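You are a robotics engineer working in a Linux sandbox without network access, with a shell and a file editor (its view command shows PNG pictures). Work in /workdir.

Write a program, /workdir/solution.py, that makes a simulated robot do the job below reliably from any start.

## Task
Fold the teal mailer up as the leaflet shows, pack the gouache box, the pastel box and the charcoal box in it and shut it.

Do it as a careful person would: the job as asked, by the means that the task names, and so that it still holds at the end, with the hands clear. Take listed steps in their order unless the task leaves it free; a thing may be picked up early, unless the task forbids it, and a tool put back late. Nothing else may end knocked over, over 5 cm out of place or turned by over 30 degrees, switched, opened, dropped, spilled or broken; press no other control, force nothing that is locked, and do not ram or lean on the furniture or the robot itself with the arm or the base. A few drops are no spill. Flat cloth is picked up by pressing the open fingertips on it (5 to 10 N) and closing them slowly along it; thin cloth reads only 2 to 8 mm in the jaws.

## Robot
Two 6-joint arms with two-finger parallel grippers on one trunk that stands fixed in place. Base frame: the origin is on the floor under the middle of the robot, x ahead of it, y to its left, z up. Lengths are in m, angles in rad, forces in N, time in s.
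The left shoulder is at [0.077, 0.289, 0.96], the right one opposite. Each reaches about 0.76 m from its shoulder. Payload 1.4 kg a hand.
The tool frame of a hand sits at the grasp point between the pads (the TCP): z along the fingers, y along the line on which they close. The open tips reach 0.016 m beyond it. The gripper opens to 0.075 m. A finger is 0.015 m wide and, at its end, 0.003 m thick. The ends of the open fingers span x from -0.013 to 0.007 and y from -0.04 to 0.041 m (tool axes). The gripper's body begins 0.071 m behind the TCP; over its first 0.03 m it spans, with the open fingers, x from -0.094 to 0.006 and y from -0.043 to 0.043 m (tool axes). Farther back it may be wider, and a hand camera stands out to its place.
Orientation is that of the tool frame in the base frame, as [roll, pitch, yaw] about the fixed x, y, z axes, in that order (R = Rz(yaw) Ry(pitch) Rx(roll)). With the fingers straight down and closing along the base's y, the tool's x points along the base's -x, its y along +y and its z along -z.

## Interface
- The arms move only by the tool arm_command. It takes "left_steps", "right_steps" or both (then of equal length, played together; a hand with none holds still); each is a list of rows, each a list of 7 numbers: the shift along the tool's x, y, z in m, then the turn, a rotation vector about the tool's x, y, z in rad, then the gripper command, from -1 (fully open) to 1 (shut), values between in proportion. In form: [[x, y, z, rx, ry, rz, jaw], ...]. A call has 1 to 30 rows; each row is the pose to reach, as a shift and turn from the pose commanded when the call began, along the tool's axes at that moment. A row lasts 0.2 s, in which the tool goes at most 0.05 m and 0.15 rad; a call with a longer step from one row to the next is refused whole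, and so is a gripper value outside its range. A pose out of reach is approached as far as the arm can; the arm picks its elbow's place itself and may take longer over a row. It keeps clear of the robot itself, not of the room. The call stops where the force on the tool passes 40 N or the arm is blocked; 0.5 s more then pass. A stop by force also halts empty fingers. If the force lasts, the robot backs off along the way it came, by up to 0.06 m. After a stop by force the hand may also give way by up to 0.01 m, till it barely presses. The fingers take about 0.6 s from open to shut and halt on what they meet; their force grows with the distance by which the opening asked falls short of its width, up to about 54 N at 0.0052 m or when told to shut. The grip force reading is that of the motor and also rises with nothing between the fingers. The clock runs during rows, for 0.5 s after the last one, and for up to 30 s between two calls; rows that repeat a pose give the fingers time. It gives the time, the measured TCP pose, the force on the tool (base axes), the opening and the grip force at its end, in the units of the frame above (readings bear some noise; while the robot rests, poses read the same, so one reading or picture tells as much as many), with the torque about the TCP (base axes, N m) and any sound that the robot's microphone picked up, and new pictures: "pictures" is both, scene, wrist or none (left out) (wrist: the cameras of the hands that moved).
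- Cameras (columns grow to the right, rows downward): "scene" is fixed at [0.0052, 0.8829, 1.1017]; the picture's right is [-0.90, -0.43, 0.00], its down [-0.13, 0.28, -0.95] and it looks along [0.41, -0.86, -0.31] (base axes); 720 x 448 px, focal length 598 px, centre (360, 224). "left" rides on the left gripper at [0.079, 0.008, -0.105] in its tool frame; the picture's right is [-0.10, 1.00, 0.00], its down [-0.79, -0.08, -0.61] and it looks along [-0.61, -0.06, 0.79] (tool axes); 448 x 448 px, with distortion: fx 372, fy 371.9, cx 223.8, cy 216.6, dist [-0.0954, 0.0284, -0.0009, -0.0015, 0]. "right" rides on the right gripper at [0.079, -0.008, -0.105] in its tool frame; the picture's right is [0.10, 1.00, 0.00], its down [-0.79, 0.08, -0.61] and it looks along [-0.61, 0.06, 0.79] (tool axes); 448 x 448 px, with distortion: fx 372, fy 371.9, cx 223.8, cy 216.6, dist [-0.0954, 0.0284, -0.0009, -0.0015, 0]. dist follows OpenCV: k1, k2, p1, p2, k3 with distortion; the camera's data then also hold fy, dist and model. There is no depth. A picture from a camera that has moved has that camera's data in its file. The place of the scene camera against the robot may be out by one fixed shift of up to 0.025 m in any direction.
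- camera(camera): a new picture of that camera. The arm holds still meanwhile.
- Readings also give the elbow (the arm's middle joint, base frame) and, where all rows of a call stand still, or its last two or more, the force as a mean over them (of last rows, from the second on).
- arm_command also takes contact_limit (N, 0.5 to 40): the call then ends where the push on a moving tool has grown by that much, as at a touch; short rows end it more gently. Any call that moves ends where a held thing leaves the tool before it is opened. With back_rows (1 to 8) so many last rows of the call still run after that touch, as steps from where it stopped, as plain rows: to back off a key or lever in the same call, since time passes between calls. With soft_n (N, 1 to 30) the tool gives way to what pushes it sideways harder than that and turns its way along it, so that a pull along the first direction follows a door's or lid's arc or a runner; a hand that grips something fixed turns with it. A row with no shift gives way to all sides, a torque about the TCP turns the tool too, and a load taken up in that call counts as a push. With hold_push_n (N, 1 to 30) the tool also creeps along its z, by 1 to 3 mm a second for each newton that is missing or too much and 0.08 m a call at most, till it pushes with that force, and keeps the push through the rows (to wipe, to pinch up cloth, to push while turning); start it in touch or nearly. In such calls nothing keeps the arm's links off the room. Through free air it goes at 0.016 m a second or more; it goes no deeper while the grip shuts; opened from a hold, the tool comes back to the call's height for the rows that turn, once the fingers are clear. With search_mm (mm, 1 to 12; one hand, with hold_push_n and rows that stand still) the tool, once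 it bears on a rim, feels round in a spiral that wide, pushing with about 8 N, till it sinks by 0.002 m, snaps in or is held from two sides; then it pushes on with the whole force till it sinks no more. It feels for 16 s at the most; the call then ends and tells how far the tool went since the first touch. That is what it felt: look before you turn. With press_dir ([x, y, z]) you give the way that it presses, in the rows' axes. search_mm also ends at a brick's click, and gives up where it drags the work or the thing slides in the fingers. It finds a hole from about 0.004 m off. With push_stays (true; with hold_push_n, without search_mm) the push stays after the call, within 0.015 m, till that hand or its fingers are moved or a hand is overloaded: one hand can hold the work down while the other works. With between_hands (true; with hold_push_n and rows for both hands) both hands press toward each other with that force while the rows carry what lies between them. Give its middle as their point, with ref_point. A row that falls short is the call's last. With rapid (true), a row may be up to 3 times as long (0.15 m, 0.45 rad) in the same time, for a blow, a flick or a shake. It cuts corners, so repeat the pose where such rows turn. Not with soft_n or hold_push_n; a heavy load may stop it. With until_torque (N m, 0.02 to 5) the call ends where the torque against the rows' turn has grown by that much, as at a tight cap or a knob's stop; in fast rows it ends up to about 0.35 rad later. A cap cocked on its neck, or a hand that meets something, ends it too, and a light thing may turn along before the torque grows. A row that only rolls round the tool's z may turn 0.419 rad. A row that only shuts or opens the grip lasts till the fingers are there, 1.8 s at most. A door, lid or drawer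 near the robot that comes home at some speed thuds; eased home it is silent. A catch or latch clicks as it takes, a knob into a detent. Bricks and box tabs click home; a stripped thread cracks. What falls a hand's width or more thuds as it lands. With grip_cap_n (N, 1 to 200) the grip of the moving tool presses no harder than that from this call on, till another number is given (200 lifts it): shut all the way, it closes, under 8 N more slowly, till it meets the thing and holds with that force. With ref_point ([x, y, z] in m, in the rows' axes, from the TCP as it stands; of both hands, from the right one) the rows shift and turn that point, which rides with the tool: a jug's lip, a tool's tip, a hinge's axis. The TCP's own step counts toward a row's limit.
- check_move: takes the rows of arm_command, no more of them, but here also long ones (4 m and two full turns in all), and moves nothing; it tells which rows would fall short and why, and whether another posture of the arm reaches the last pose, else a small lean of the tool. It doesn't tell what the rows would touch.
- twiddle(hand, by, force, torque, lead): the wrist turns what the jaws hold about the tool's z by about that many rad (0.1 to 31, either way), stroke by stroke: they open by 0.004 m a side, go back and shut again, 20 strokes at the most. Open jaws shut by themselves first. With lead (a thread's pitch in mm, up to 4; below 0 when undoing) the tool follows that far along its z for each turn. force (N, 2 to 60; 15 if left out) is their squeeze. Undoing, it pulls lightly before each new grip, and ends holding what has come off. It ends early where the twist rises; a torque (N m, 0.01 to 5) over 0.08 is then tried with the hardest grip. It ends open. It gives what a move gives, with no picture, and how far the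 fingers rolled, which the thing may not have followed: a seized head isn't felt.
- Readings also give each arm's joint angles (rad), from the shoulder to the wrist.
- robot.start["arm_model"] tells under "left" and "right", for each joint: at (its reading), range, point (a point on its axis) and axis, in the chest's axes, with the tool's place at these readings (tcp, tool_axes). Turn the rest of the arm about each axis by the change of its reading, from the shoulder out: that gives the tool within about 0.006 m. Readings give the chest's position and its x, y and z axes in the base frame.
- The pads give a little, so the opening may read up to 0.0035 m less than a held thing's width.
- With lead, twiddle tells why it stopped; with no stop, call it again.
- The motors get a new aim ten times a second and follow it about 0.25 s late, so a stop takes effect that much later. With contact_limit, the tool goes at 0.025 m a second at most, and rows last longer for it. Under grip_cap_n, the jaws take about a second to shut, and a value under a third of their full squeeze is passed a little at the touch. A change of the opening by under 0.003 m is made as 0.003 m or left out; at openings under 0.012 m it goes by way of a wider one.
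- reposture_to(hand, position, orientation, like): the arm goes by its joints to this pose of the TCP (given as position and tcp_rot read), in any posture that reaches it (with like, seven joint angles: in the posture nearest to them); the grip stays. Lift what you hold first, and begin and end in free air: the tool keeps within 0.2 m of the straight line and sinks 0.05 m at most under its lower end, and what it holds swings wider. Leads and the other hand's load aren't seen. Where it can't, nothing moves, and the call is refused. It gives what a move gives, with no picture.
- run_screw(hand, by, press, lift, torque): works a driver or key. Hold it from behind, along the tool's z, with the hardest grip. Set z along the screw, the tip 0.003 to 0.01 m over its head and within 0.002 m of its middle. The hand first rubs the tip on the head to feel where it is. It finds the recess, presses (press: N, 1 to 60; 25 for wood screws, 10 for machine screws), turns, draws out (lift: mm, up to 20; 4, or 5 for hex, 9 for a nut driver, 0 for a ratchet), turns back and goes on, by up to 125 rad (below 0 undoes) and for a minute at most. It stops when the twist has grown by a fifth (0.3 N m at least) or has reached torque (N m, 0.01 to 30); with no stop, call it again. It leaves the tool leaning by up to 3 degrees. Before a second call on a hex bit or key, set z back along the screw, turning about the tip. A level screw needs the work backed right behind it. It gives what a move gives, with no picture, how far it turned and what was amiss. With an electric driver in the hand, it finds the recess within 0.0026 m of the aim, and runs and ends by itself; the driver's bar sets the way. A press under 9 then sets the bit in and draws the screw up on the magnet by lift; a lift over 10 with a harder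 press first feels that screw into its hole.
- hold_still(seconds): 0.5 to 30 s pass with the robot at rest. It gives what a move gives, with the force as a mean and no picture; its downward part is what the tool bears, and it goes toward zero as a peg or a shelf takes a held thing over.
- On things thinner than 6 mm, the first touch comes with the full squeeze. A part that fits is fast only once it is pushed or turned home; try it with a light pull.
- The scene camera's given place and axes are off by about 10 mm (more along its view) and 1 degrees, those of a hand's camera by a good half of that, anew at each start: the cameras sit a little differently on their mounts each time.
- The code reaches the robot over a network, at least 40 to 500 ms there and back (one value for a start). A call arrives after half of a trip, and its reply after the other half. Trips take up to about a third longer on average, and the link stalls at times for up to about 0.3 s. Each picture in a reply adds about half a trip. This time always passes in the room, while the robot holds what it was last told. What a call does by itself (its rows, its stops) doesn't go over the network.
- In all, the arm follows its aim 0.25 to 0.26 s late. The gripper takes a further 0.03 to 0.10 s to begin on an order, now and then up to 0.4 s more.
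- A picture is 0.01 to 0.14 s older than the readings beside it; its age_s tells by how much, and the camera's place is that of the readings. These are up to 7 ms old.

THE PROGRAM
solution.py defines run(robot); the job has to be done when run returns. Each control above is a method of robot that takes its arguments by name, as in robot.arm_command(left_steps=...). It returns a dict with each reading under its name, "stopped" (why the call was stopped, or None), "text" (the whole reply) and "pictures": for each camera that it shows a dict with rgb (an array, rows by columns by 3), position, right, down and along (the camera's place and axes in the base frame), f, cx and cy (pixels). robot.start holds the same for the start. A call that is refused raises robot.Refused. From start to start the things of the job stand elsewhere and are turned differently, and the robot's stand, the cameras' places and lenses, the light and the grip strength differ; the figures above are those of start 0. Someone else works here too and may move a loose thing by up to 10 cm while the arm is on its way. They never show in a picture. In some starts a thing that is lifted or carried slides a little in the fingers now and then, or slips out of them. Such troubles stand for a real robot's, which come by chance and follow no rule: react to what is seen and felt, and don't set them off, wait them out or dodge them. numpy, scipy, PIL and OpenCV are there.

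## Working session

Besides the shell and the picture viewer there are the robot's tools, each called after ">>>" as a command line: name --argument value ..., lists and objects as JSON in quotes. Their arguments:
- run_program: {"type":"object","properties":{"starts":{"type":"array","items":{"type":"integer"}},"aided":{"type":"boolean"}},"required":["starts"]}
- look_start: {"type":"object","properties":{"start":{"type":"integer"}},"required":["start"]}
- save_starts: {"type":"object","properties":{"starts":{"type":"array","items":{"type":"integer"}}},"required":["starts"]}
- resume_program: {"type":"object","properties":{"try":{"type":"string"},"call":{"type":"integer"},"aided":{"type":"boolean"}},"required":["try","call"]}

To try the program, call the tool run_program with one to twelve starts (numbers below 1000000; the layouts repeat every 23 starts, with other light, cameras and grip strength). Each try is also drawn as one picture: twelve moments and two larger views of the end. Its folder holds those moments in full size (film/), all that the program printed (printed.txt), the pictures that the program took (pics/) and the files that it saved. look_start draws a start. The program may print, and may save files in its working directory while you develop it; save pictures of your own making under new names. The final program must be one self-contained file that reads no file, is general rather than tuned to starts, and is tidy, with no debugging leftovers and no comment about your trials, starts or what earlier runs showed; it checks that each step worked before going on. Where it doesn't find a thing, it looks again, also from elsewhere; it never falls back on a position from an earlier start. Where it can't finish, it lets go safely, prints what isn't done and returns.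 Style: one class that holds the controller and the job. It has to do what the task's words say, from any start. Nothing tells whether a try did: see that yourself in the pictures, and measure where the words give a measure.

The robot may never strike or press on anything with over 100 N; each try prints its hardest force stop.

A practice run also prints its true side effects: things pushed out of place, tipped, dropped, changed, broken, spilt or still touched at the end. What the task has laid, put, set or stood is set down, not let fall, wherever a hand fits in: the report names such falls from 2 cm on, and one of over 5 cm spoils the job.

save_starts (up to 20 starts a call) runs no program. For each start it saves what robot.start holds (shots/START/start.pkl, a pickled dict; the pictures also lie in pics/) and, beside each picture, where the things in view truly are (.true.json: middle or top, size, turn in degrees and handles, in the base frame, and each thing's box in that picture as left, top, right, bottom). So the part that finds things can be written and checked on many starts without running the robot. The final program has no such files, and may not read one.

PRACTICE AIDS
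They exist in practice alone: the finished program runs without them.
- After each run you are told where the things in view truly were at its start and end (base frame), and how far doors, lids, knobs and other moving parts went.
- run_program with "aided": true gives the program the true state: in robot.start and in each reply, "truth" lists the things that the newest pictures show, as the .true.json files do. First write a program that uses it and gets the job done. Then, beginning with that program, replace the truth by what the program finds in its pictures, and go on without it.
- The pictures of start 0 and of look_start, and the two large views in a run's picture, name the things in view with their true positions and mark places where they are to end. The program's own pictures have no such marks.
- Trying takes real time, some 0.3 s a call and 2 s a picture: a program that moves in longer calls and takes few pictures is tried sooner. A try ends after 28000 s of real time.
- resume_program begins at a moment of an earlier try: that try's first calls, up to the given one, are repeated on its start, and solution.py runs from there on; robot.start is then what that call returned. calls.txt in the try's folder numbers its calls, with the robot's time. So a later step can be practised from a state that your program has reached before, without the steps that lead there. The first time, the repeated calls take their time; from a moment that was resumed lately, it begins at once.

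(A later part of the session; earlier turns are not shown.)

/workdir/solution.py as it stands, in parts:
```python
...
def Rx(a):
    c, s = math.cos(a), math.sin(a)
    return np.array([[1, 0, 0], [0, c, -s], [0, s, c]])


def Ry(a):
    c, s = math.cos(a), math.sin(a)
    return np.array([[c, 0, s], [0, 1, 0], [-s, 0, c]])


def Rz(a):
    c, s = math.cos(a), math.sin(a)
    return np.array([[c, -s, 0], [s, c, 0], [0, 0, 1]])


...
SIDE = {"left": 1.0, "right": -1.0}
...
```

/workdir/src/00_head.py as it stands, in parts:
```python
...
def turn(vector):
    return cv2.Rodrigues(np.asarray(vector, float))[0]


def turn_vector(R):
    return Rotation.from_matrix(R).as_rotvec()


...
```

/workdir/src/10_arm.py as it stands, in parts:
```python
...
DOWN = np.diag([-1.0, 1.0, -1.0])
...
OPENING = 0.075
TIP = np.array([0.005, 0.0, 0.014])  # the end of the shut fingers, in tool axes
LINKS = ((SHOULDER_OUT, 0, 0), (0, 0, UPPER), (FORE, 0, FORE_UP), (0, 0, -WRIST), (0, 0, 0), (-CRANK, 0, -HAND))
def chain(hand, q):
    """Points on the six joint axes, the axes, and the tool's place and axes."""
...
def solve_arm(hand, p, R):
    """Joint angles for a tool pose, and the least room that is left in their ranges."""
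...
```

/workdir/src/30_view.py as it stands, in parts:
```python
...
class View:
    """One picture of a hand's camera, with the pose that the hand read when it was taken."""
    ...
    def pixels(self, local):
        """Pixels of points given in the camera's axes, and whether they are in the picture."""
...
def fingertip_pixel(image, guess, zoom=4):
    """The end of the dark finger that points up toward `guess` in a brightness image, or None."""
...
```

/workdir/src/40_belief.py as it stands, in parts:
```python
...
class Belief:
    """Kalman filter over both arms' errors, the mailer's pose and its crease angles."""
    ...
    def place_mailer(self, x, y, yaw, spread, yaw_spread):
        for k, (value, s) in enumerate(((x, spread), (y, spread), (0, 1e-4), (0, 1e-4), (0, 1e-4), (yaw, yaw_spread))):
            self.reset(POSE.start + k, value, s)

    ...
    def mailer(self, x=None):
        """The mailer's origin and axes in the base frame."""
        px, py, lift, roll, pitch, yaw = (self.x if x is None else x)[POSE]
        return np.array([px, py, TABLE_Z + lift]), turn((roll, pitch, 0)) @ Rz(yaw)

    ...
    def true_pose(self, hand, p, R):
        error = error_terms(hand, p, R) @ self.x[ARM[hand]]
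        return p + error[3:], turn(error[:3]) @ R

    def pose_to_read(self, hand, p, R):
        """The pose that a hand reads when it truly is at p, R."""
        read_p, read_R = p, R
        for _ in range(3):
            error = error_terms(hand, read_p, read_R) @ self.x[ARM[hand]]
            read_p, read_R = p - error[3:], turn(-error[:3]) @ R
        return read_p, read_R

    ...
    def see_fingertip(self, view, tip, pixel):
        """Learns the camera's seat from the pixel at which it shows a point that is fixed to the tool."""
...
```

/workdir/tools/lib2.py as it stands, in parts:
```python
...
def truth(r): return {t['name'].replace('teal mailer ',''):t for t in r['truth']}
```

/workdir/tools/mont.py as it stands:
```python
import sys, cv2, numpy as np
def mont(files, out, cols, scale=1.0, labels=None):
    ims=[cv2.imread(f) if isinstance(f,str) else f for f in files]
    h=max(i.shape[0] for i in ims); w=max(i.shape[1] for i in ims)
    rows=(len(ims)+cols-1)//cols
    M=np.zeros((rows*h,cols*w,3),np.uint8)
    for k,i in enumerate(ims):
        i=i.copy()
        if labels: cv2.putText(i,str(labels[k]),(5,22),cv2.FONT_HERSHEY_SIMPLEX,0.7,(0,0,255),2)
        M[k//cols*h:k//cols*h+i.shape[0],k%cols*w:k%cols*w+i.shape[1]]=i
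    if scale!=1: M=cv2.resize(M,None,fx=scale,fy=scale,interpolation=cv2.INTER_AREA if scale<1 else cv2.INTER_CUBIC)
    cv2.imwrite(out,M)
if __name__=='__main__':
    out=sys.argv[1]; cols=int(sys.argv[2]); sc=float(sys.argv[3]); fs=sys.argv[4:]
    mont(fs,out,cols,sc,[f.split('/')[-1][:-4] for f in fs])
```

```bash
cd /workdir; sed -i 's/^TIP = np.array(\[0.005, 0.0, 0.014\])/TIP = np.array([0.006, 0.0, 0.0155])/' src/10_arm.py
cat > dev/ctl.py <<'E'
def hand_axes(heading, lean=0.0, roll=0.0):
    """Fingers down, the hand's bulk toward `heading`; then tips leaning toward it, and toward its left."""
    return Rz(heading) @ Ry(-lean) @ Rx(roll) @ DOWN


class Ctl:
    def __init__(self, robot):
        self.robot, self.reply = robot, robot.start
        self.belief = Belief()
        self.command = {h: self.read(h) for h in HANDS}
        self.jaw = {h: -1.0 for h in HANDS}
        self.calls = 0
        self.log = []
        self.truth = {}
        self.note(robot.start)
        self.out = open('log.txt', 'w')

    def say(self, *a):
        print(*a, file=self.out, flush=True)

    def note(self, r):
        for t in r.get('truth', []):
            self.truth[t['name'].replace('teal mailer ', '')] = t
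        self.fresh = [t['name'].replace('teal mailer ', '') for t in r.get('truth', [])]
        self.log.append((self.calls, dict(r), self.belief.x.copy()))

    def call(self, name, **kw):
        r = getattr(self.robot, name)(**kw)
        self.calls += 1
        if 'left_position' in r or 'right_position' in r:
            self.reply = {**self.reply, **r}
        self.note(r)
        return r

    def read(self, hand):
        return np.array(self.reply[hand + "_position"]), Rotation.from_euler("xyz", self.reply[hand + "_tcp_rot"]).as_matrix()

    def aim(self, hand):
        p, R = self.belief.true_pose(hand, *self.command[hand])
        return p + R @ TIP, R

    def where(self, hand):
        p, R = self.belief.true_pose(hand, *self.read(hand))
        return p + R @ TIP, R

    def play(self, paths, **options):
        """paths: hand -> rows of (tip, R, jaw), true"""
        count = max(map(len, paths.values()))
        poses = {h: [self.belief.pose_to_read(h, p - R @ TIP, R) + (j,) for p, R, j in rows] for h, rows in paths.items()}
        for h in poses:
            m = [solve_arm(h, p, R)[1] for p, R, _ in poses[h]]
            if min(m) < 0.01:
                raise RuntimeError(f'{h} out of reach row {np.argmin(m)} of {len(m)} {solve_arm(h, *poses[h][int(np.argmin(m))][:2])}')
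            poses[h] += poses[h][-1:] * (count - len(poses[h]))
        pictures = options.pop('pictures', 'none')
        k = 0
        while k < count:
            n = min(30, count - k)
            for h in poses:
                for i in range(n):
                    if np.linalg.norm(turn_vector(self.command[h][1].T @ poses[h][k + i][1])) > 1.6:
                        n = max(i, 1); break
            steps = {}
            for h in poses:
                p0, R0 = self.command[h]
                steps[h + '_steps'] = [[*map(float, R0.T @ (p - p0)), *map(float, turn_vector(R0.T @ R)), float(j)] for p, R, j in poses[h][k:k + n]]
            k += n
            r = self.call('arm_command', **steps, **options, pictures=pictures if k == count else 'none')
            short = [key for key in r if 'reach' in key]
            for h in poses:
                self.command[h], self.jaw[h] = poses[h][k - 1][:2], poses[h][k - 1][2]
            if r['stopped'] or short:
                self.say('STOP', self.calls, r['stopped'], [(key, r[key]) for key in short])
                for h in poses: self.command[h] = self.read(h)
                break
        return r

    def rows(self, hand, keys, speed=0.12, spin=0.55, hold=0):
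        p0, R0 = self.aim(hand); j0 = self.jaw[hand]; out = []
        for key in keys:
            p, R, j = (tuple(key) + (None, None))[:3] if isinstance(key, tuple) else (key, None, None)
            p = p0 if p is None else np.asarray(p, float); R = R0 if R is None else R; j = j0 if j is None else j
            rv = turn_vector(R0.T @ R)
            n = int(max(1, np.ceil(np.linalg.norm(p - p0) / speed / 0.2), np.ceil(np.linalg.norm(rv) / spin / 0.2)))
            out += [(p0 + (p - p0) * k / n, R0 @ turn(rv * k / n), j) for k in range(1, n + 1)]
            p0, R0, j0 = p, R, j
        return out + out[-1:] * hold

    def move(self, hand, *keys, speed=0.12, spin=0.55, hold=0, **options):
        return self.play({hand: self.rows(hand, keys, speed, spin, hold)}, **options)

    def swing_rows(self, hand, p, R, jaw=None):
        p0, R0 = self.aim(hand)
        a, b = solve_arm(hand, *self.command[hand])[0], solve_arm(hand, *self.belief.pose_to_read(hand, p - R @ TIP, R))[0]
        fine = [chain(hand, a + (b - a) * t)[2:] for t in np.linspace(0, 1, 21)]
        n = int(np.ceil(20 * max(max(np.linalg.norm(x[0] - y[0]) / 0.04, np.linalg.norm(turn_vector(x[1].T @ y[1])) / 0.13) for x, y in zip(fine, fine[1:]))) or 1)
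        poses = [self.belief.true_pose(hand, *chain(hand, a + (b - a) * k / n)[2:]) for k in range(1, n + 1)]
        return [(p + R @ TIP, R, self.jaw[hand] if jaw is None else jaw) for p, R in poses]

    def swing(self, hand, p, R, jaw=None, **options):
        return self.play({hand: self.swing_rows(hand, np.asarray(p, float), R, jaw)}, **options)

    def view(self, hand, r=None):
        r = r or self.call('camera', camera=hand)
        return View(hand, r['pictures'][hand], *self.read(hand), self.reply[hand + '_gripper_width'])

    def blind(self, v):
        dark = ((v.teal < .15) & (v.light < .33 * np.percentile(v.light, 95))).astype(np.uint8)
        return cv2.dilate(cv2.morphologyEx(dark, cv2.MORPH_OPEN, np.ones((7, 7))), np.ones((3, 3))).astype(np.float32)

    def reachable(self, hand, p, R):
        return solve_arm(hand, *self.belief.pose_to_read(hand, p - R @ TIP, R))[1]

    def W(self, u, v, z):
        o, A = self.belief.mailer(); return o + A @ (np.array([u, v, z], float) * MM)

    def M(self, p):
        o, A = self.belief.mailer(); return (p - o) @ A / MM

    def A(self, heading, lean=0, roll=0):
        return self.belief.mailer()[1] @ hand_axes(heading * DEG, lean * DEG, roll * DEG)

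    def sync(self):
        t = self.truth['teal mailer']
        self.belief.place_mailer(*t['centre'][:2], t['yaw'] * DEG, 0.0005, 0.005)

    def calibrate(self, n=10):
        self.sync(); c = self.belief.mailer()[0]; rng = np.random.default_rng(1)
        for h in HANDS:
            self.swing(OTHER[h], [0.3, 0.33 * SIDE[OTHER[h]], 0.93], DOWN)
            poses = []
            while len(poses) < n:
                p = c + [rng.uniform(-.16, .08), rng.uniform(-.17, .17), rng.uniform(.04, .17)]
                R = hand_axes(rng.uniform(-1.7, 1.7), rng.uniform(-.4, .5), rng.uniform(-.5, .5))
                cp = p + R @ [0.073, 0, -0.12]; al = R @ [-0.61, 0, 0.79]
                if al[2] > -0.55 or cp[0] < 0.24 or cp[2] < 0.88 or p[0] < 0.25: continue
                hit = cp + al * (0.743 - cp[2]) / al[2]
                if np.linalg.norm(hit[:2] - c[:2]) > 0.1 or self.reachable(h, p, R) < 0.12: continue
                poses.append((p, R))
            poses.sort(key=lambda x: solve_arm(h, *x)[0][5])
            views = []
            for p, R in poses:
                v = self.view(h, self.swing(h, p, R, pictures='wrist')); views.append(v)
                x, P, m = self.belief.fit(v, self.blind(v)); self.belief.x, self.belief.P = x, P
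            img = np.mean([v.light for v in views], 0)
            for s in (-1, 1):
                tip = TIP + [0, s * 0.039, 0]
                px = fingertip_pixel(img, v.pixels((v.p + v.R @ tip - v.place) @ v.axes)[0])
                self.belief.see_fingertip(v, tip, px)
            self.say(h, (self.belief.x[ARM[h]] * 1000).round(0))
            self.move(h, self.aim(h)[0] * [1, 1, 0] + [0, 0, .88])
        self.swing('right', [0.3, -0.25, 0.9], DOWN)

    def checkpoint(self, name):
        pickle.dump({k: v for k, v in self.__dict__.items() if k not in ('robot', 'log', 'out')}, open(name + '.ck', 'wb'))
        self.say('checkpoint', name, self.calls); print('checkpoint', name, self.calls)

    def restore(self, path):
        self.__dict__.update(pickle.load(open('/workdir/runs/' + path + '.ck', 'rb')))

    def show(self, tag, *hands):
        s = f'{tag} #{self.calls} t{self.reply["time"]:.0f}'
        for h in hands:
            s += f' {h[0]} aim{self.M(self.aim(h)[0]).round(1)} is{self.M(self.where(h)[0]).round(1)} F{(np.array(self.reply[h + "_ft_force"]) @ self.belief.mailer()[1]).round(0)} w{self.reply[h + "_gripper_width"] * 1000:.1f}'
        t = self.truth['teal mailer']; o = self.M(np.array(t['centre']))
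        s += f' | box{o.round(0)} {t["yaw"] - self.belief.x[POSE][5] / DEG:.0f} tilt{t["tilt"]} '
        s += ' '.join(''.join(w[0] for w in n.split()) + f'={t["now"]:.0f}' + ('' if n in self.fresh else '?') for n, t in sorted(self.truth.items()) if abs(t.get('now', 0)) > 0.7)
        self.say(s)

    def save(self):
        pickle.dump(self.log, open('log.pkl', 'wb'))
E
cat > mk <<'E'
#!/bin/bash
# ./mk dev/exp.py : builds an experiment solution.py
cd /workdir
{ cat src/[0-4]*.py; echo "import pickle, traceback, sys; np.set_printoptions(precision=3, suppress=True, linewidth=200)"; cat dev/ctl.py "$@"; cat <<'F'

class _U(pickle.Unpickler):
    def find_class(self, m, n): return globals()[n] if n in ('Belief','View') else super().find_class(m, n)
def run(robot):
    c = Ctl(robot)
    try: exp(c)
    except Exception: c.say(traceback.format_exc()[-900:]); print('EXC')
    c.save()
F
} > solution.py; python3 -m py_compile solution.py
E
chmod +x mk
python3 - <<'E'
s=open('/workdir/dev/ctl.py').read()
s=s.replace("""pickle.dump({k: v for k, v in self.__dict__.items() if k not in ('robot', 'log', 'out')}""","""pickle.dump({k: (v.__dict__ if k == 'belief' else v) for k, v in self.__dict__.items() if k not in ('robot', 'log', 'out')}""")
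s=s.replace("""self.__dict__.update(pickle.load(open('/workdir/runs/' + path + '.ck', 'rb')))""","""d = pickle.load(open('/workdir/runs/' + path + '.ck', 'rb')); self.belief.__dict__.update(d.pop('belief')); self.__dict__.update(d)""")
open('/workdir/dev/ctl.py','w').write(s)
E
cat > dev/e2.py <<'E'
def exp(c):
    c.calibrate(); c.checkpoint('cal')
    c.call('camera', camera='scene')
    # touch tests
    for h, (u, v), A in (('left', (-30, 0), c.A(0)), ('left', (-60, -150), c.A(90)), ('right', (60, -30), c.A(135, 15)), ('right', (60, -150), c.A(135, 15))):
        c.swing(h, c.W(u, v, 60), A, jaw=1)
        c.move(h, c.W(u, v, 12), hold=2); c.show('above', h)
        for z in (6, 3, 0, -3, -6, -10, -15):
            c.move(h, c.W(u, v, z), hold=2); c.show('z', h)
        v_ = c.view(h); x, P, m = c.belief.fit(v_, c.blind(v_)); 
        c.move(h, c.W(u, v, 60))
        if v < -100: c.swing(h, [0.3, 0.25 * SIDE[h], 0.9], DOWN)
E
./mk dev/e2.py
```

```text
(no output)
```

>>> run_program --starts '[1]' --aided true

```text
start 1: the program ran to its end; ended at 125 s after 74 calls; force stops 0; side effects: none; picture: runs/006_start1/film.png
truly, at the start (base frame, m): teal mailer middle [0.419, 0.068, 0.741], turned -85.0 degrees; gouache box middle [0.509, -0.245, 0.748], turned -118.0 degrees; teal mailer inside top [0.423, 0.069, 0.743], turned -85.0 degrees; pastel box middle [0.284, -0.202, 0.748], turned 100.0 degrees; charcoal box middle [0.386, -0.265, 0.748], turned -82.0 degrees; teal mailer front wall middle [0.328, 0.06, 0.741], turned to 0.0 degrees (shut 90.0, open 0.0); teal mailer right inner wall middle [0.439, -0.136, 0.741], turned to 0.0 degrees (shut 90.0, open 0.0); teal mailer right front ear middle [0.34, -0.061, 0.741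], turned to -0.0 degrees (shut 90.0, open 0.0); teal mailer right wall top middle [0.435, -0.1, 0.741], turned to 0.0 degrees (shut 90.0, open 0.0); teal mailer left front ear middle [0.317, 0.18, 0.741], turned to -0.0 degrees (shut 90.0, open 0.0); teal mailer right outer wall middle [0.432, -0.063, 0.741], turned to -0.0 degrees (shut 90.0, open 0.0); teal mailer left outer wall middle [0.407, 0.2, 0.741], turned to -0.0 degrees (shut 90.0, open 0.0); teal mailer right back ear middle [0.522, -0.044, 0.741], turned to 0.0 degrees (shut 90.0, open 0.0); teal mailer left wall top middle [0.404, 0.236, 0.741], turned to 0.0 degrees (shut 90.0, open 0.0); teal mailer back wall middle [0.512, 0.077, 0.741], turned to -0.0 degrees (shut 90.0, open 0.0); leaflet middle [0.694, -0.328, 0.873], turned -90.0 degrees
truly, at the end (base frame, m): teal mailer middle [0.419, 0.068, 0.741], turned -85.0 degrees; gouache box middle [0.509, -0.245, 0.748], turned -118.0 degrees; teal mailer inside top [0.423, 0.069, 0.743], turned -85.0 degrees; pastel box middle [0.284, -0.202, 0.748], turned 100.0 degrees; charcoal box middle [0.386, -0.265, 0.748], turned -82.0 degrees; teal mailer left front ear middle [0.317, 0.18, 0.742], turned to 0.0 degrees (shut 90.0, open 0.0); teal mailer left inner wall middle [0.4, 0.272, 0.742], turned to -0.0 degrees (shut 90.0, open 0.0); teal mailer left wall top middle [0.404, 0.236, 0.742], turned to -0.0 degrees (shut 90.0, open 0.0); teal mailer left outer wall middle [0.407, 0.2, 0.742], turned to 0.0 degrees (shut 90.0, open 0.0); teal mailer right inner wall middle [0.439, -0.136, 0.742], turned to -0.0 degrees (shut 90.0, open 0.0); teal mailer front wall middle [0.328, 0.06, 0.742], turned to 0.0 degrees (shut 90.0, open 0.0); teal mailer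 right front ear middle [0.34, -0.061, 0.742], turned to 0.0 degrees (shut 90.0, open 0.0); teal mailer right wall top middle [0.435, -0.1, 0.742], turned to -0.0 degrees (shut 90.0, open 0.0); teal mailer left back ear middle [0.499, 0.198, 0.742], turned to 0.0 degrees (shut 90.0, open 0.0); teal mailer right outer wall middle [0.432, -0.063, 0.742], turned to 0.0 degrees (shut 90.0, open 0.0); violet segment middle [0.309, 0.479, 0.752], turned -101.0 degrees
truly, parts that move: teal mailer front wall turns from 90 (shut) to 0 (open) degrees: 0 at the start, 0 to 0 on the way, 0 at the end; teal mailer right inner wall turns from 90 (shut) to 0 (open) degrees: 0 at the start, 0 to 0 on the way, -0 at the end; teal mailer right front ear turns from 90 (shut) to 0 (open) degrees: -0 at the start, -0 to -0 on the way, 0 at the end; teal mailer right wall top turns from 90 (shut) to 0 (open) degrees: 0 at the start, 0 to 0 on the way, -0 at the end; teal mailer left front ear turns from 90 (shut) to 0 (open) degrees: -0 at the start, -0 to -0 on the way, 0 at the end; teal mailer right outer wall turns from 90 (shut) to 0 (open) degrees: -0 at the start, -0 to -0 on the way, 0 at the end; teal mailer left outer wall turns from 90 (shut) to 0 (open) degrees: -0 at the start, -0 to -0 on the way, 0 at the end; teal mailer right back ear turns from 90 (shut) to 0 (open) degrees: 0 at the start, 0 to 0 on the way, 0 at the end
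checkpoint cal 27
```

```bash
cd /workdir; cat $(ls -d runs/* | tail -1)/log.txt
```

```text
left [ -1.  -1.  -2.  24. -31. -18.   0.   0.   2.  14.  19.  73.  10.   5.  -1.   5.   1.   2.  -8.  -2.   1.  -9.   2.  -5.   0.   5.  -4.   3.   1.  -1.   0.  -3.  19.]
right [  3.  -6.   6.  47. -17.   7.   0.   0.   2.  11.  10.  64.  11.   2.   0.  -1.  -7.  -4.  -3.  -4.  -1.   6.  -1.   6.   8.   2.   6.  -8.   2.  -9.   3.   0.  -5.]
checkpoint cal 27
above #30 t62 l aim[-30.  -0.  12.] is[-28.6   1.1  14.5] F[1. 0. 1.] w0.0 | box[-0.  0.  1.] -0 tilt0 
z #31 t64 l aim[-30.  -0.   6.] is[-29.6   0.6   9.1] F[-1. -1.  1.] w0.0 | box[-0.  0.  1.] -0 tilt0 
z #32 t65 l aim[-30.  -0.   3.] is[-29.3   1.    5.4] F[ 0. -1.  1.] w0.0 | box[-0.  0.  1.] -0 tilt0 
z #33 t66 l aim[-30.  -0.  -0.] is[-29.3   0.7   3.9] F[ 0. -1.  2.] w0.0 | box[-0.  0.  1.] -0 tilt0 
z #34 t68 l aim[-30.  -0.  -3.] is[-29.3   0.8   3.7] F[-1. -0.  3.] w0.0 | box[-0.  0.  1.] -0 tilt0 
z #35 t69 l aim[-30.  -0.  -6.] is[-29.3   0.8   3.5] F[-1. -1.  5.] w0.0 | box[-0.  0.  1.] -0 tilt0 
z #36 t70 l aim[-30.  -0. -10.] is[-29.5   0.8   3.2] F[-1. -1.  5.] w0.0 | box[-0.  0.  1.] -0 tilt0 
z #37 t72 l aim[-30.  -0. -15.] is[-29.4   0.8   2.8] F[-2. -2.  8.] w0.0 | box[-0.  0.  1.] -0 tilt0 
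above #41 t79 l aim[ -60. -150.   12.] is[ -59.6 -148.8   13.5] F[ 0.  0. -0.] w0.0 | box[-0.  0.  2.] -0 tilt0 
z #42 t80 l aim[ -60. -150.    6.] is[ -59.6 -148.5    7.6] F[-0. -1.  1.] w0.0 | box[-0.  0.  2.] -0 tilt0 
z #43 t82 l aim[ -60. -150.    3.] is[ -59.1 -148.4    4.6] F[ 0. -0.  0.] w0.0 | box[-0.  0.  2.] -0 tilt0 
z #44 t83 l aim[ -60. -150.   -0.] is[ -59.5 -149.1    1.3] F[0. 0. 0.] w0.0 | box[-0.  0.  2.] -0 tilt0 
z #45 t84 l aim[ -60. -150.   -3.] is[ -59.4 -149.     0.9] F[ 0. -0.  4.] w0.0 | box[-0.  0.  2.] -0 tilt0 
z #46 t86 l aim[ -60. -150.   -6.] is[ -59.6 -148.7    0.6] F[-1. -2.  7.] w0.0 | box[-0.  0.  2.] -0 tilt0 
z #47 t87 l aim[ -60. -150.  -10.] is[ -59.5 -148.8    0.4] F[-2. -1.  9.] w0.0 | box[-0.  0.  2.] -0 tilt0 
z #48 t88 l aim[ -60. -150.  -15.] is[ -59.4 -148.9    0.1] F[-3. -1. 11.] w0.0 | box[-0.  0.  2.] -0 tilt0 
above #53 t96 r aim[ 60. -30.  12.] is[ 59.4 -29.7  15.2] F[ 2. -1.  1.] w0.0 | box[-0.  0.  2.] -0 tilt0 
z #54 t98 r aim[ 60. -30.   6.] is[ 59.9 -29.6   8. ] F[-0. -1. -1.] w0.0 | box[-0.  0.  2.] -0 tilt0 
z #55 t99 r aim[ 60. -30.   3.] is[ 59.8 -29.3   4.9] F[ 0. -1.  0.] w0.0 | box[-0.  0.  2.] -0 tilt0 
z #56 t100 r aim[ 60. -30.  -0.] is[ 59.1 -28.8   3. ] F[ 1. -0.  2.] w0.0 | box[-0.  0.  1.] -0 tilt0 
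z #57 t102 r aim[ 60. -30.  -3.] is[ 59.1 -28.8   2.8] F[ 0. -1.  2.] w0.0 | box[-0.  0.  1.] -0 tilt0 
z #58 t103 r aim[ 60. -30.  -6.] is[ 59.  -28.9   2.5] F[ 1. -1.  4.] w0.0 | box[-0.  0.  1.] -0 tilt0 
z #59 t104 r aim[ 60. -30. -10.] is[ 58.8 -28.8   2.3] F[ 1. -1.  5.] w0.0 | box[-0.  0.  1.] -0 tilt0 
z #60 t106 r aim[ 60. -30. -15.] is[ 58.7 -28.9   1.8] F[ 2. -3.  7.] w0.0 | box[-0.  0.  1.] -0 tilt0 
above #64 t111 r aim[  60. -150.   12.] is[  59.5 -149.2   13.3] F[0. 0. 1.] w0.0 | box[-0.  0.  1.] -0 tilt0 
z #65 t112 r aim[  60. -150.    6.] is[  59.  -148.9    7.3] F[-0. -1.  1.] w0.0 | box[-0.  0.  1.] -0 tilt0 
z #66 t114 r aim[  60. -150.    3.] is[  58.9 -148.9    4. ] F[0. 0. 0.] w0.0 | box[-0.  0.  1.] -0 tilt0 
z #67 t115 r aim[  60. -150.   -0.] is[  58.8 -148.9    1.7] F[-0.  0.  1.] w0.0 | box[-0.  0.  1.] -0 tilt0 
z #68 t116 r aim[  60. -150.   -3.] is[  59.  -148.8    0.1] F[1. 0. 3.] w0.0 | box[-0.  0.  1.] -0 tilt0 
z #69 t118 r aim[  60. -150.   -6.] is[  58.8 -149.    -0.1] F[ 0. -1.  5.] w0.0 | box[-0.  0.  1.] -0 tilt0 
z #70 t119 r aim[  60. -150.  -10.] is[  58.8 -149.1   -0.4] F[ 2. -1.  7.] w0.0 | box[-0.  0.  1.] -0 tilt0 
z #71 t120 r aim[  60. -150.  -15.] is[  58.6 -149.2   -0.9] F[ 3. -2. 11.] w0.0 | box[-0.  0.  1.] -0 tilt0 
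```

```bash
cd /workdir
cat > dev/e3.py <<'E'
def arc(r, a): return (-59 - r * math.cos(a * DEG), 1.5 + r * math.sin(a * DEG))
def exp(c):
    c.restore('006_start1/cal')
    c.swing('left', c.W(-70, 20, 60), c.A(60, 15), jaw=1)
    c.move('left', c.W(-70, 20, -10), hold=2, pictures='scene'); c.show('hold', 'left')
    h = 'right'; A = c.A(180, 0, -10)
    c.swing(h, c.W(50, -140, 50), A, jaw=1)
    c.move(h, c.W(50, -140, -3), hold=1); c.show('down', h)
    c.move(h, c.W(50, -122, -3), speed=0.03, hold=1); c.show('in', h)
    for a in (0, 5, 10, 20, 30, 45, 60):
        c.move(h, c.W(50, *arc(63, a)), speed=0.04, pictures='both' if a in (10, 45) else 'none'); c.show(f'a{a}', h)
    for a in (75, 90):
        c.move(h, c.W(50, *arc(50, a)), speed=0.04); c.show(f'a{a}', h)
    c.call('camera', camera='scene')
    c.move(h, c.W(50, -130, 60)); c.show('off', h)
    for k in range(3):
        c.call('hold_still', seconds=8); c.show('wait')
E
./mk dev/e3.py
```

```text
(no output)
```

>>> resume_program --try "006_start1" --call 27 --aided true

```text
start 1: the program ran to its end; ended at 107 s after 20 calls; force stops 0; side effects: gift box is still touched; picture: runs/007_start1/film.png
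truly, at the start (base frame, m): teal mailer middle [0.419, 0.068, 0.741], turned -85.0 degrees; gouache box middle [0.509, -0.245, 0.748], turned -118.0 degrees; teal mailer inside top [0.423, 0.069, 0.743], turned -85.0 degrees; pastel box middle [0.284, -0.202, 0.748], turned 100.0 degrees; charcoal box middle [0.386, -0.265, 0.748], turned -82.0 degrees; teal mailer front wall middle [0.328, 0.06, 0.741], turned to 0.0 degrees (shut 90.0, open 0.0); teal mailer right inner wall middle [0.439, -0.136, 0.741], turned to 0.0 degrees (shut 90.0, open 0.0); teal mailer right front ear middle [0.34, -0.061, 0.741], turned to -0.0 degrees (shut 90.0, open 0.0); teal mailer right wall top middle [0.435, -0.1, 0.741], turned to 0.0 degrees (shut 90.0, open 0.0); teal mailer left front ear middle [0.317, 0.18, 0.741], turned to -0.0 degrees (shut 90.0, open 0.0); teal mailer right outer wall middle [0.432, -0.063, 0.741], turned to -0.0 degrees (shut 90.0, open 0.0); teal mailer left outer wall middle [0.407, 0.2, 0.741], turned to -0.0 degrees (shut 90.0, open 0.0); teal mailer right back ear middle [0.522, -0.044, 0.741], turned to 0.0 degrees (shut 90.0, open 0.0); teal mailer left wall top middle [0.404, 0.236, 0.741], turned to 0.0 degrees (shut 90.0, open 0.0); teal mailer back wall middle [0.512, 0.077, 0.741], turned to -0.0 degrees (shut 90.0, open 0.0); leaflet middle [0.694, -0.328, 0.873], turned -90.0 degrees
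truly, at the end (base frame, m): teal mailer middle [0.42, 0.068, 0.741], turned -84.0 degrees; gouache box middle [0.509, -0.245, 0.748], turned -118.0 degrees; teal mailer inside top [0.424, 0.068, 0.743], turned -84.0 degrees; pastel box middle [0.284, -0.202, 0.748], turned 100.0 degrees; charcoal box middle [0.386, -0.265, 0.748], turned -82.0 degrees; teal mailer left outer wall middle [0.407, 0.199, 0.742], turned to 0.0 degrees (shut 90.0, open 0.0); teal mailer left back ear middle [0.499, 0.198, 0.742], turned to 0.0 degrees (shut 90.0, open 0.0); teal mailer front wall middle [0.328, 0.059, 0.742], turned to 0.1 degrees (shut 90.0, open 0.0); teal mailer back wall middle [0.512, 0.077, 0.741], turned to 0.0 degrees (shut 90.0, open 0.0); teal mailer left wall top middle [0.404, 0.236, 0.742], turned to -0.0 degrees (shut 90.0, open 0.0); teal mailer right front ear middle [0.341, -0.062, 0.742], turned to -0.0 degrees (shut 90.0, open 0.0); teal mailer left front ear middle [0.318, 0.18, 0.742], turned to 0.0 degrees (shut 90.0, open 0.0); teal mailer left inner wall middle [0.4, 0.272, 0.742], turned to -0.0 degrees (shut 90.0, open 0.0); teal mailer left lid wing middle [0.592, 0.197, 0.741], turned to 0.0 degrees (shut 90.0, open 0.0); teal mailer right outer wall middle [0.433, -0.063, 0.742], turned to -0.0 degrees (shut 90.0, open 0.0); teal mailer lid middle [0.603, 0.086, 0.742], turned to -0.0 degrees (shut 90.0, open 0.0)
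truly, parts that move: teal mailer front wall turns from 90 (shut) to 0 (open) degrees: 0 at the start, 0 to 0.1 on the way, 0.1 at the end; teal mailer right inner wall turns from 90 (shut) to 0 (open) degrees: 0 at the start, 0 to 0 on the way, 0 at the end; teal mailer right front ear turns from 90 (shut) to 0 (open) degrees: -0 at the start, -0 to -0 on the way, -0 at the end; teal mailer right wall top turns from 90 (shut) to 0 (open) degrees: 0 at the start, 0 to 0 on the way, -0 at the end; teal mailer left front ear turns from 90 (shut) to 0 (open) degrees: -0 at the start, -0 to -0 on the way, 0 at the end; teal mailer right outer wall turns from 90 (shut) to 0 (open) degrees: -0 at the start, -0 to -0 on the way, -0 at the end; teal mailer left outer wall turns from 90 (shut) to 0 (open) degrees: -0 at the start, -0 to -0 on the way, 0 at the end; teal mailer right back ear turns from 90 (shut) to 0 (open) degrees: 0 at the start, 0 to 0 on the way, 0 at the end
```

```bash
cd /workdir; cat $(ls -d runs/* | tail -1)/log.txt
```

```text
hold #29 t61 l aim[-70.  20. -10.] is[-69.3  21.6   2.8] F[-2. -3.  6.] w0.0 | box[-0.  0.  1.] -0 tilt0 
down #32 t67 r aim[  50. -140.   -3.] is[  48.9 -139.4    0.5] F[-0. -0.  1.] w0.0 | box[-0.  0.  1.] -0 tilt0 
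in #33 t69 r aim[  50. -122.   -3.] is[  47.8 -127.2    0.8] F[-4.  1.  1.] w0.0 | box[-0.  0.  1.] -0 tilt0 
a0 #34 t70 r aim[  50.  -122.     1.5] is[  48.1 -126.9    1.1] F[-1. -1.  1.] w0.0 | box[-0.  0.  1.] -0 tilt0 
a5 #35 t71 r aim[  50.  -121.8    7. ] is[  50.6 -126.1    2.9] F[-2.  2. -3.] w0.0 | box[0. 1. 1.] 1 tilt0 
a10 #36 t72 r aim[  50.  -121.    12.4] is[  49.6 -124.1    8.6] F[-0.  1. -1.] w0.0 | box[0. 1. 1.] 1 tilt0 
a20 #37 t73 r aim[  50.  -118.2   23. ] is[  49.4 -121.3   19.4] F[-1. -0. -0.] w0.0 | box[0. 1. 1.] 1 tilt0 
a30 #38 t74 r aim[  50.  -113.6   33. ] is[  50.  -116.5   28.9] F[-0. -1. -2.] w0.0 | box[0. 1. 1.] 1 tilt0 
a45 #39 t76 r aim[  50.  -103.5   46. ] is[  49.5 -105.9   43.1] F[ 2. -2. -1.] w0.0 | box[0. 1. 1.] 1 tilt0 
STOP 40 None [('right hand out of reach, approached as far as the arm can', 'row 3 (row 3: the arm would meet the other arm; short by 0.004 m and 0.0 rad)')]
a60 #40 t77 r aim[ 48.6 -94.6  53.1] is[ 48.6 -94.6  53.1] F[ 1. -2.  1.] w0.0 | box[0. 1. 1.] 1 tilt0 
STOP 41 None [('right hand out of reach, approached as far as the arm can', 'row 1 (row 1: the arm would meet the other arm; short by 0.008 m and 0.0 rad)')]
a75 #41 t78 r aim[ 48.4 -94.6  53.1] is[ 48.4 -94.6  53.1] F[ 1. -0.  0.] w0.0 | box[0. 1. 1.] 1 tilt0 
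STOP 42 None [('right hand out of reach, approached as far as the arm can', 'row 1 (row 1: the arm would meet the other arm; short by 0.007 m and 0.0 rad)')]
a90 #42 t79 r aim[ 48.4 -94.6  53.1] is[ 48.4 -94.6  53.1] F[ 1. -1. -1.] w0.0 | box[0. 1. 1.] 1 tilt0 
off #44 t81 r aim[  50. -130.   60.] is[  51.9 -128.7   58.3] F[-3.  2. -1.] w0.0 | box[0. 1. 1.] 1 tilt0 
wait #45 t89 | box[0. 1. 1.] 1 tilt0 
wait #46 t98 | box[0. 1. 1.] 1 tilt0 
wait #47 t107 | box[0. 1. 1.] 1 tilt0 
```

```bash
cd /workdir; P=runs/007_start1/pics; ls $P; python3 - <<'E'
import sys,glob,cv2; sys.path.insert(0,'tools')
from mont import mont
f=sorted(glob.glob('runs/007_start1/pics/*.png'))
s=[x for x in f if 'scene' in x][-3:]; r=[x for x in f if 'right' in x][-2:]
mont([cv2.resize(cv2.imread(x)[20:340,180:500],(600,600),interpolation=cv2.INTER_CUBIC) for x in s]+[cv2.resize(cv2.imread(x),(600,600)) for x in r],'view/a.png',3)
E
```

```text
039_scene.json
039_scene.png
047_right.json
047_right.png
047_scene.json
047_scene.png
050_right.json
050_right.png
050_scene.json
050_scene.png
054_scene.json
054_scene.png
```

View /workdir/view/a.png

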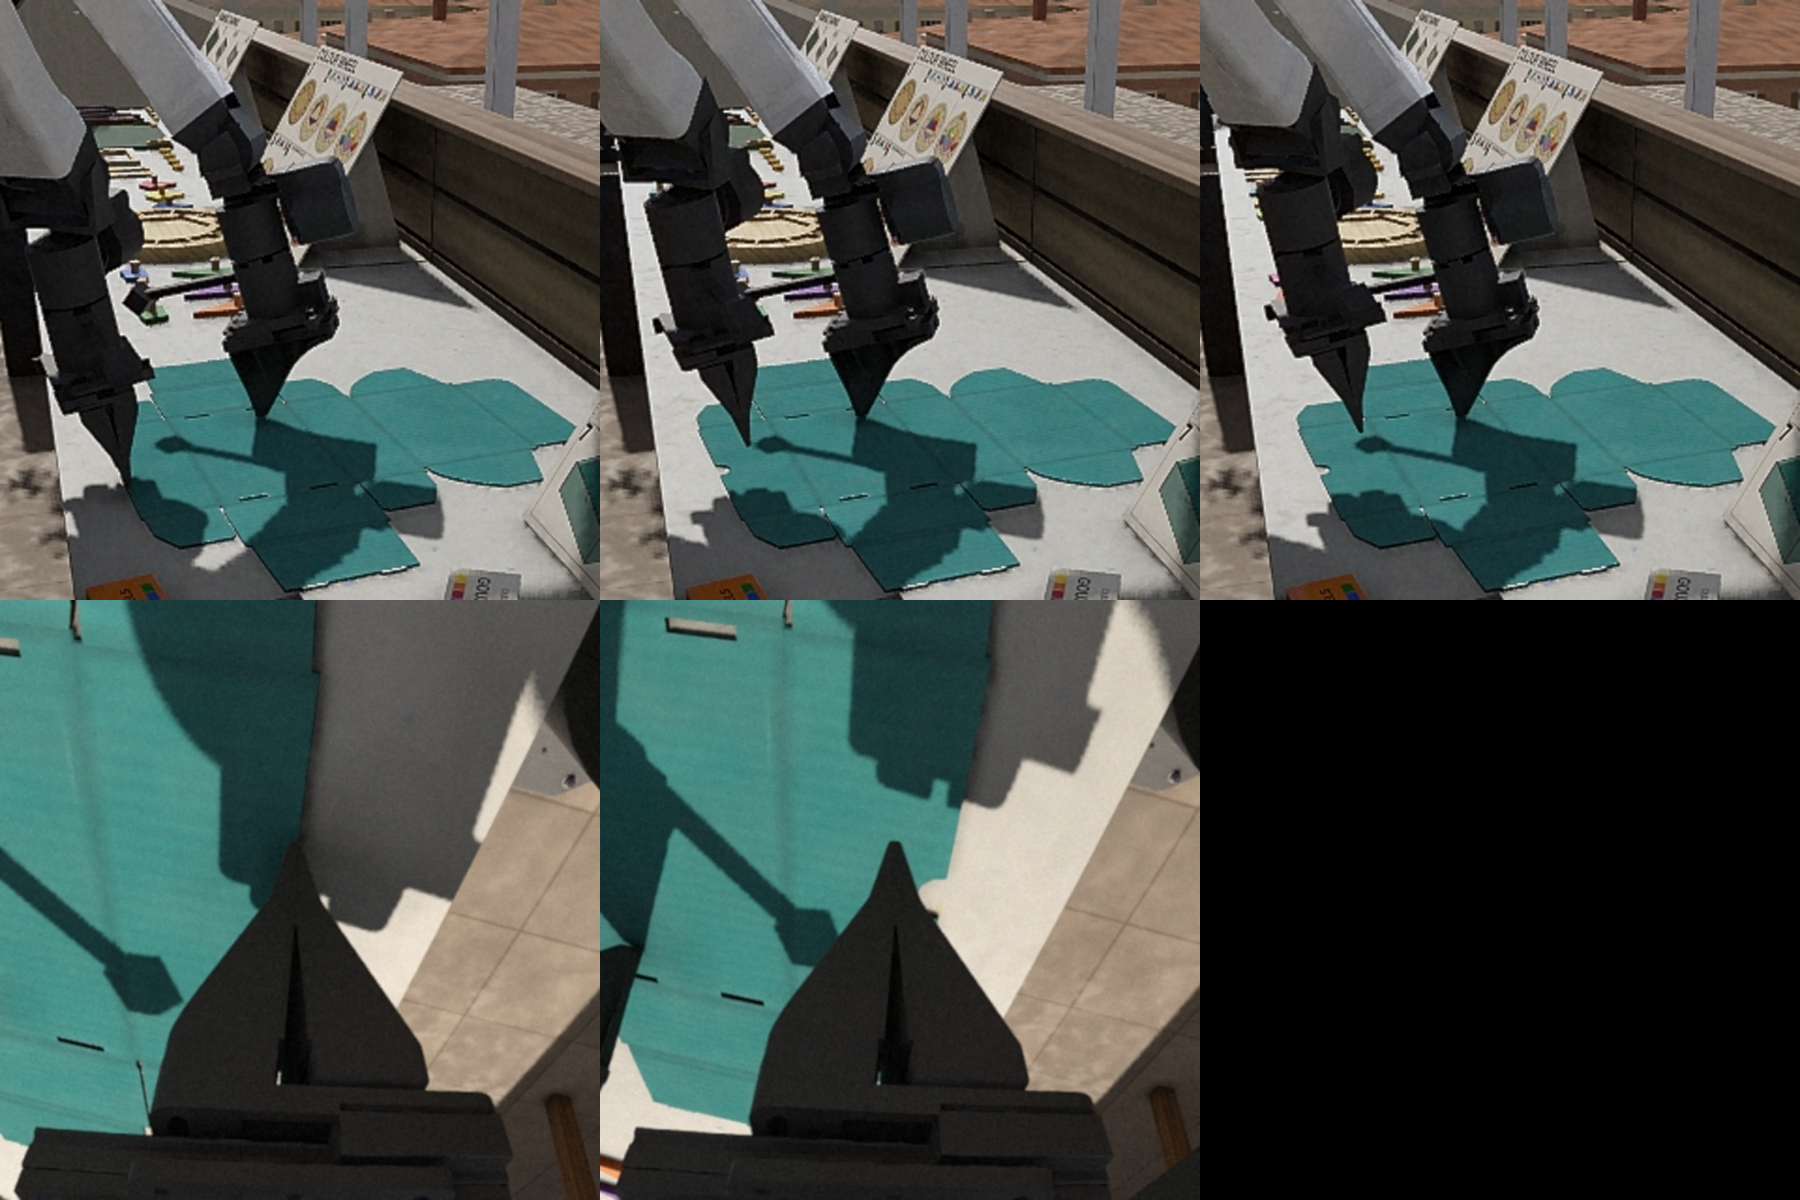

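```bash
cd /workdir; cat > dev/e4.py <<'E'
def exp(c):
    c.restore('006_start1/cal')
    c.swing('left', c.W(-260, 0, 80), c.A(90, 0, -10), jaw=1)
    c.swing('right', c.W(-20, 0, 60), c.A(180, 30), jaw=-1)
    c.move('right', c.W(-20, 0, -22), hold=2, pictures='scene'); c.show('hold', 'right')
    h = 'left'
    def off(A, jaw): # tip of the lower finger
        return A @ np.array([0, (1 - jaw) / 2 * 0.0375, 0]) * (1 if (A[:, 1] @ c.belief.mailer()[1][:, 0]) > 0 else -1)
    for name, A, jaw, depth in (('closed10', c.A(90, 0, -10), 1, 14), ('open40', c.A(90, 0, -40), -1, 16), ('open62', c.A(90, 0, -62), -1, 16), ('lean', c.A(0, 25), 1, 16)):
        o = off(A, jaw)
        c.swing(h, c.W(-255, 0, 50) + o, A, jaw=jaw)
        c.move(h, c.W(-255, 0, -4) + o, hold=1); c.show(name, h)
        c.move(h, c.W(-238 + depth, 0, -4) + o, speed=0.03, hold=1, pictures='wrist'); c.show('in', h)
        for z in (6, 12, 20, 30):
            c.move(h, c.W(-238 + depth + z * z / 276, 0, z) + o, speed=0.03, pictures='wrist' if z == 20 else 'none'); c.show(f'z{z}', h)
        c.move(h, c.W(-262, 0, 25) + o); c.show('off', h)
        c.move(h, c.W(-262, 0, 60) + o)
E
./mk dev/e4.py
```

```text
(no output)
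```

>>> resume_program --try "006_start1" --call 27 --aided true

```text
start 1: the program ran to its end; ended at 118 s after 41 calls; force stops 0; side effects: gift box is still touched; picture: runs/008_start1/film.png
truly, at the start (base frame, m): teal mailer middle [0.419, 0.068, 0.741], turned -85.0 degrees; gouache box middle [0.509, -0.245, 0.748], turned -118.0 degrees; teal mailer inside top [0.423, 0.069, 0.743], turned -85.0 degrees; pastel box middle [0.284, -0.202, 0.748], turned 100.0 degrees; charcoal box middle [0.386, -0.265, 0.748], turned -82.0 degrees; teal mailer front wall middle [0.328, 0.06, 0.741], turned to 0.0 degrees (shut 90.0, open 0.0); teal mailer right inner wall middle [0.439, -0.136, 0.741], turned to 0.0 degrees (shut 90.0, open 0.0); teal mailer right front ear middle [0.34, -0.061, 0.741], turned to -0.0 degrees (shut 90.0, open 0.0); teal mailer right wall top middle [0.435, -0.1, 0.741], turned to 0.0 degrees (shut 90.0, open 0.0); teal mailer left front ear middle [0.317, 0.18, 0.741], turned to -0.0 degrees (shut 90.0, open 0.0); teal mailer right outer wall middle [0.432, -0.063, 0.741], turned to -0.0 degrees (shut 90.0, open 0.0); teal mailer left outer wall middle [0.407, 0.2, 0.741], turned to -0.0 degrees (shut 90.0, open 0.0); teal mailer right back ear middle [0.522, -0.044, 0.741], turned to 0.0 degrees (shut 90.0, open 0.0); teal mailer left wall top middle [0.404, 0.236, 0.741], turned to 0.0 degrees (shut 90.0, open 0.0); teal mailer back wall middle [0.512, 0.077, 0.741], turned to -0.0 degrees (shut 90.0, open 0.0); leaflet middle [0.694, -0.328, 0.873], turned -90.0 degrees
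truly, at the end (base frame, m): teal mailer middle [0.421, 0.07, 0.741], turned -85.0 degrees; gouache box middle [0.509, -0.245, 0.748], turned -118.0 degrees; teal mailer inside top [0.425, 0.07, 0.743], turned -85.0 degrees; pastel box middle [0.284, -0.202, 0.748], turned 100.0 degrees; charcoal box middle [0.386, -0.265, 0.748], turned -82.0 degrees; teal mailer back wall middle [0.513, 0.078, 0.742], turned to 0.0 degrees (shut 90.0, open 0.0); teal mailer left inner wall middle [0.402, 0.274, 0.742], turned to 0.0 degrees (shut 90.0, open 0.0); teal mailer front wall middle [0.329, 0.062, 0.742], turned to 0.0 degrees (shut 90.0, open 0.0); teal mailer left outer wall middle [0.409, 0.202, 0.742], turned to 0.1 degrees (shut 90.0, open 0.0); teal mailer left wall top middle [0.405, 0.238, 0.742], turned to -0.2 degrees (shut 90.0, open 0.0); teal mailer left back ear middle [0.5, 0.199, 0.742], turned to 0.0 degrees (shut 90.0, open 0.0); teal mailer left front ear middle [0.319, 0.183, 0.742], turned to 0.0 degrees (shut 90.0, open 0.0); teal mailer right outer wall middle [0.433, -0.061, 0.742], turned to 0.0 degrees (shut 90.0, open 0.0); green segment middle [0.379, 0.479, 0.752], turned 94.0 degrees; teal mailer right back ear middle [0.522, -0.043, 0.742], turned to 0.0 degrees (shut 90.0, open 0.0); teal mailer right front ear middle [0.341, -0.059, 0.742], turned to 0.0 degrees (shut 90.0, open 0.0)
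truly, parts that move: teal mailer front wall turns from 90 (shut) to 0 (open) degrees: 0 at the start, 0 to 0 on the way, 0 at the end; teal mailer right inner wall turns from 90 (shut) to 0 (open) degrees: 0 at the start, 0 to 0 on the way, 0 at the end; teal mailer right front ear turns from 90 (shut) to 0 (open) degrees: -0 at the start, -0 to -0 on the way, 0 at the end; teal mailer right wall top turns from 90 (shut) to 0 (open) degrees: 0 at the start, 0 to 0 on the way, 0 at the end; teal mailer left front ear turns from 90 (shut) to 0 (open) degrees: -0 at the start, -0 to -0 on the way, 0 at the end; teal mailer right outer wall turns from 90 (shut) to 0 (open) degrees: -0 at the start, -0 to -0 on the way, 0 at the end; teal mailer left outer wall turns from 90 (shut) to 0 (open) degrees: -0 at the start, -0 to 5.7 on the way, 0.1 at the end; teal mailer right back ear turns from 90 (shut) to 0 (open) degrees: 0 at the start, 0 to 0 on the way, 0 at the end
```

```bash
cd /workdir; cat $(ls -d runs/* | tail -1)/log.txt
```

```text
hold #31 t65 r aim[-20.  -0. -22.] is[-23.8   2.5   2. ] F[ 3. -3.  8.] w75.0 | box[-2.  1.  1.] -0 tilt0 
closed10 #33 t68 l aim[-255.   -0.   -4.] is[-255.3    1.7    0.5] F[-1.  0.  4.] w0.0 | box[-2.  1.  1.] -0 tilt0 
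in #34 t70 l aim[-224.   -0.   -4.] is[-241.7    3.2    0.2] F[-3. -2.  5.] w0.0 | box[-2.  1.  1.] -0 tilt0 
z6 #35 t71 l aim[-223.9   -0.     6. ] is[-238.7    2.7    2.7] F[-4.  2. -3.] w0.0 | box[-2.  1.  1.] -0 tilt0 
z12 #36 t72 l aim[-223.5   -0.    12. ] is[-238.7    2.6    8.2] F[-3.  2. -2.] w0.0 | box[-2.  1.  1.] -0 tilt0 liw=1 low=2 lwt=1
z20 #37 t73 l aim[-222.6   -0.    20. ] is[-237.8    2.6   16.2] F[-4.  1. -2.] w0.0 | box[-2.  1.  1.] -0 tilt0 liw=2 low=4 lwt=2
z30 #38 t75 l aim[-220.7   -0.    30. ] is[-235.8    2.3   27. ] F[-4. -0. -1.] w0.0 | box[-2.  1.  1.] -0 tilt0 liw=5 low=6 lwt=5
off #39 t76 l aim[-262.   -0.   25.] is[-263.5    1.5   26.8] F[-1.  2. -1.] w0.0 | box[-2.  1.  1.] -0 tilt0 
open40 #42 t80 l aim[-226.3   -0.    20.1] is[-227.3    1.2   25.8] F[-1.  0.  3.] w74.7 | box[-2.  1.  1.] -0 tilt0 
in #43 t82 l aim[-193.3   -0.    20.1] is[-208.     5.9   25. ] F[-6.  1.  5.] w75.0 | box[-2.  1.  1.] -0 tilt0 
z6 #44 t84 l aim[-193.1   -0.    30.1] is[-207.6    5.1   25.8] F[-6.  3.  0.] w75.0 | box[-2.  1.  1.] -0 tilt0 
z12 #45 t85 l aim[-192.8   -0.    36.1] is[-207.7    5.    30.4] F[-5.  3. -0.] w75.0 | box[-2.  1.  1.] -0 tilt0 low=2
z20 #46 t86 l aim[-191.8   -0.    44.1] is[-206.6    4.6   37.5] F[-6.  2. -2.] w75.0 | box[-2.  1.  1.] -0 tilt0 liw=2 low=3 lwt=2
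z30 #47 t87 l aim[-190.    -0.    54.1] is[-193.9    0.8   49.8] F[-1.  2. -1.] w75.0 | box[-2.  1.  1.] -0 tilt0 
off #48 t88 l aim[-233.3   -0.    49.1] is[-234.4   -0.9   49.3] F[ 3. -5. -0.] w75.0 | box[-2.  1.  1.] -0 tilt0 
open62 #51 t93 l aim[-237.4   -0.    29.1] is[-238.    -0.3   35.1] F[-0. -0.  2.] w75.0 | box[-2.  1.  1.] -0 tilt0 
in #52 t95 l aim[-204.4   -0.    29.1] is[-219.3    5.9   35. ] F[-7.  1.  4.] w75.0 | box[-2.  1.  1.] -0 tilt0 
z6 #53 t96 l aim[-204.3   -0.    39.1] is[-219.1    5.5   35.3] F[-5.  1.  1.] w75.0 | box[-2.  1.  1.] -0 tilt0 
z12 #54 t97 l aim[-203.9   -0.    45.1] is[-218.7    4.2   37.2] F[-6.  2. -2.] w75.0 | box[-2.  1.  1.] -0 tilt0 
z20 #55 t99 l aim[-202.9   -0.    53.1] is[-218.2    4.2   44.8] F[-4. -1. -2.] w75.0 | box[-2.  1.  1.] -0 tilt0 liw=2 low=2 lwt=2
z30 #56 t100 l aim[-201.1   -0.    63.1] is[-203.1   -1.1   59.5] F[-2.  4. -2.] w75.0 | box[-2.  1.  1.] -0 tilt0 liw=1 lwt=1
off #57 t101 l aim[-244.4   -0.    58.1] is[-245.9    0.4   59.4] F[ 1.  0. -2.] w75.0 | box[-2.  1.  1.] -0 tilt0 liw=1 lwt=1
lean #61 t108 l aim[-255.   -0.   -4.] is[-255.9    1.9    0.5] F[-0.  0.  4.] w0.0 | box[-2.  2.  1.] -0 tilt0 liw=1 lwt=1
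in #62 t110 l aim[-222.   -0.   -4.] is[-249.     7.5    0.4] F[-7.  0.  4.] w0.0 | box[-2.  2.  1.] -0 tilt0 liw=1 lwt=1
z6 #63 t112 l aim[-221.9   -0.     6. ] is[-238.5    1.9    3.6] F[-3.  1. -0.] w0.0 | box[-2.  2.  1.] -0 tilt0 
z12 #64 t113 l aim[-221.5   -0.    12. ] is[-225.7   -1.     9.3] F[ 0.  1. -0.] w0.0 | box[-2.  2.  1.] -0 tilt0 
z20 #65 t114 l aim[-220.6   -0.    20. ] is[-224.4   -1.    16.9] F[ 0.  1. -1.] w0.0 | box[-2.  2.  1.] -0 tilt0 
z30 #66 t115 l aim[-218.7   -0.    30. ] is[-222.9   -1.4   26.8] F[-1.  1. -1.] w0.0 | box[-2.  2.  1.] -0 tilt0 
off #67 t116 l aim[-262.   -0.   25.] is[-263.6    0.1   25.8] F[-0.  1.  0.] w0.0 | box[-2.  2.  1.] -0 tilt0 
```

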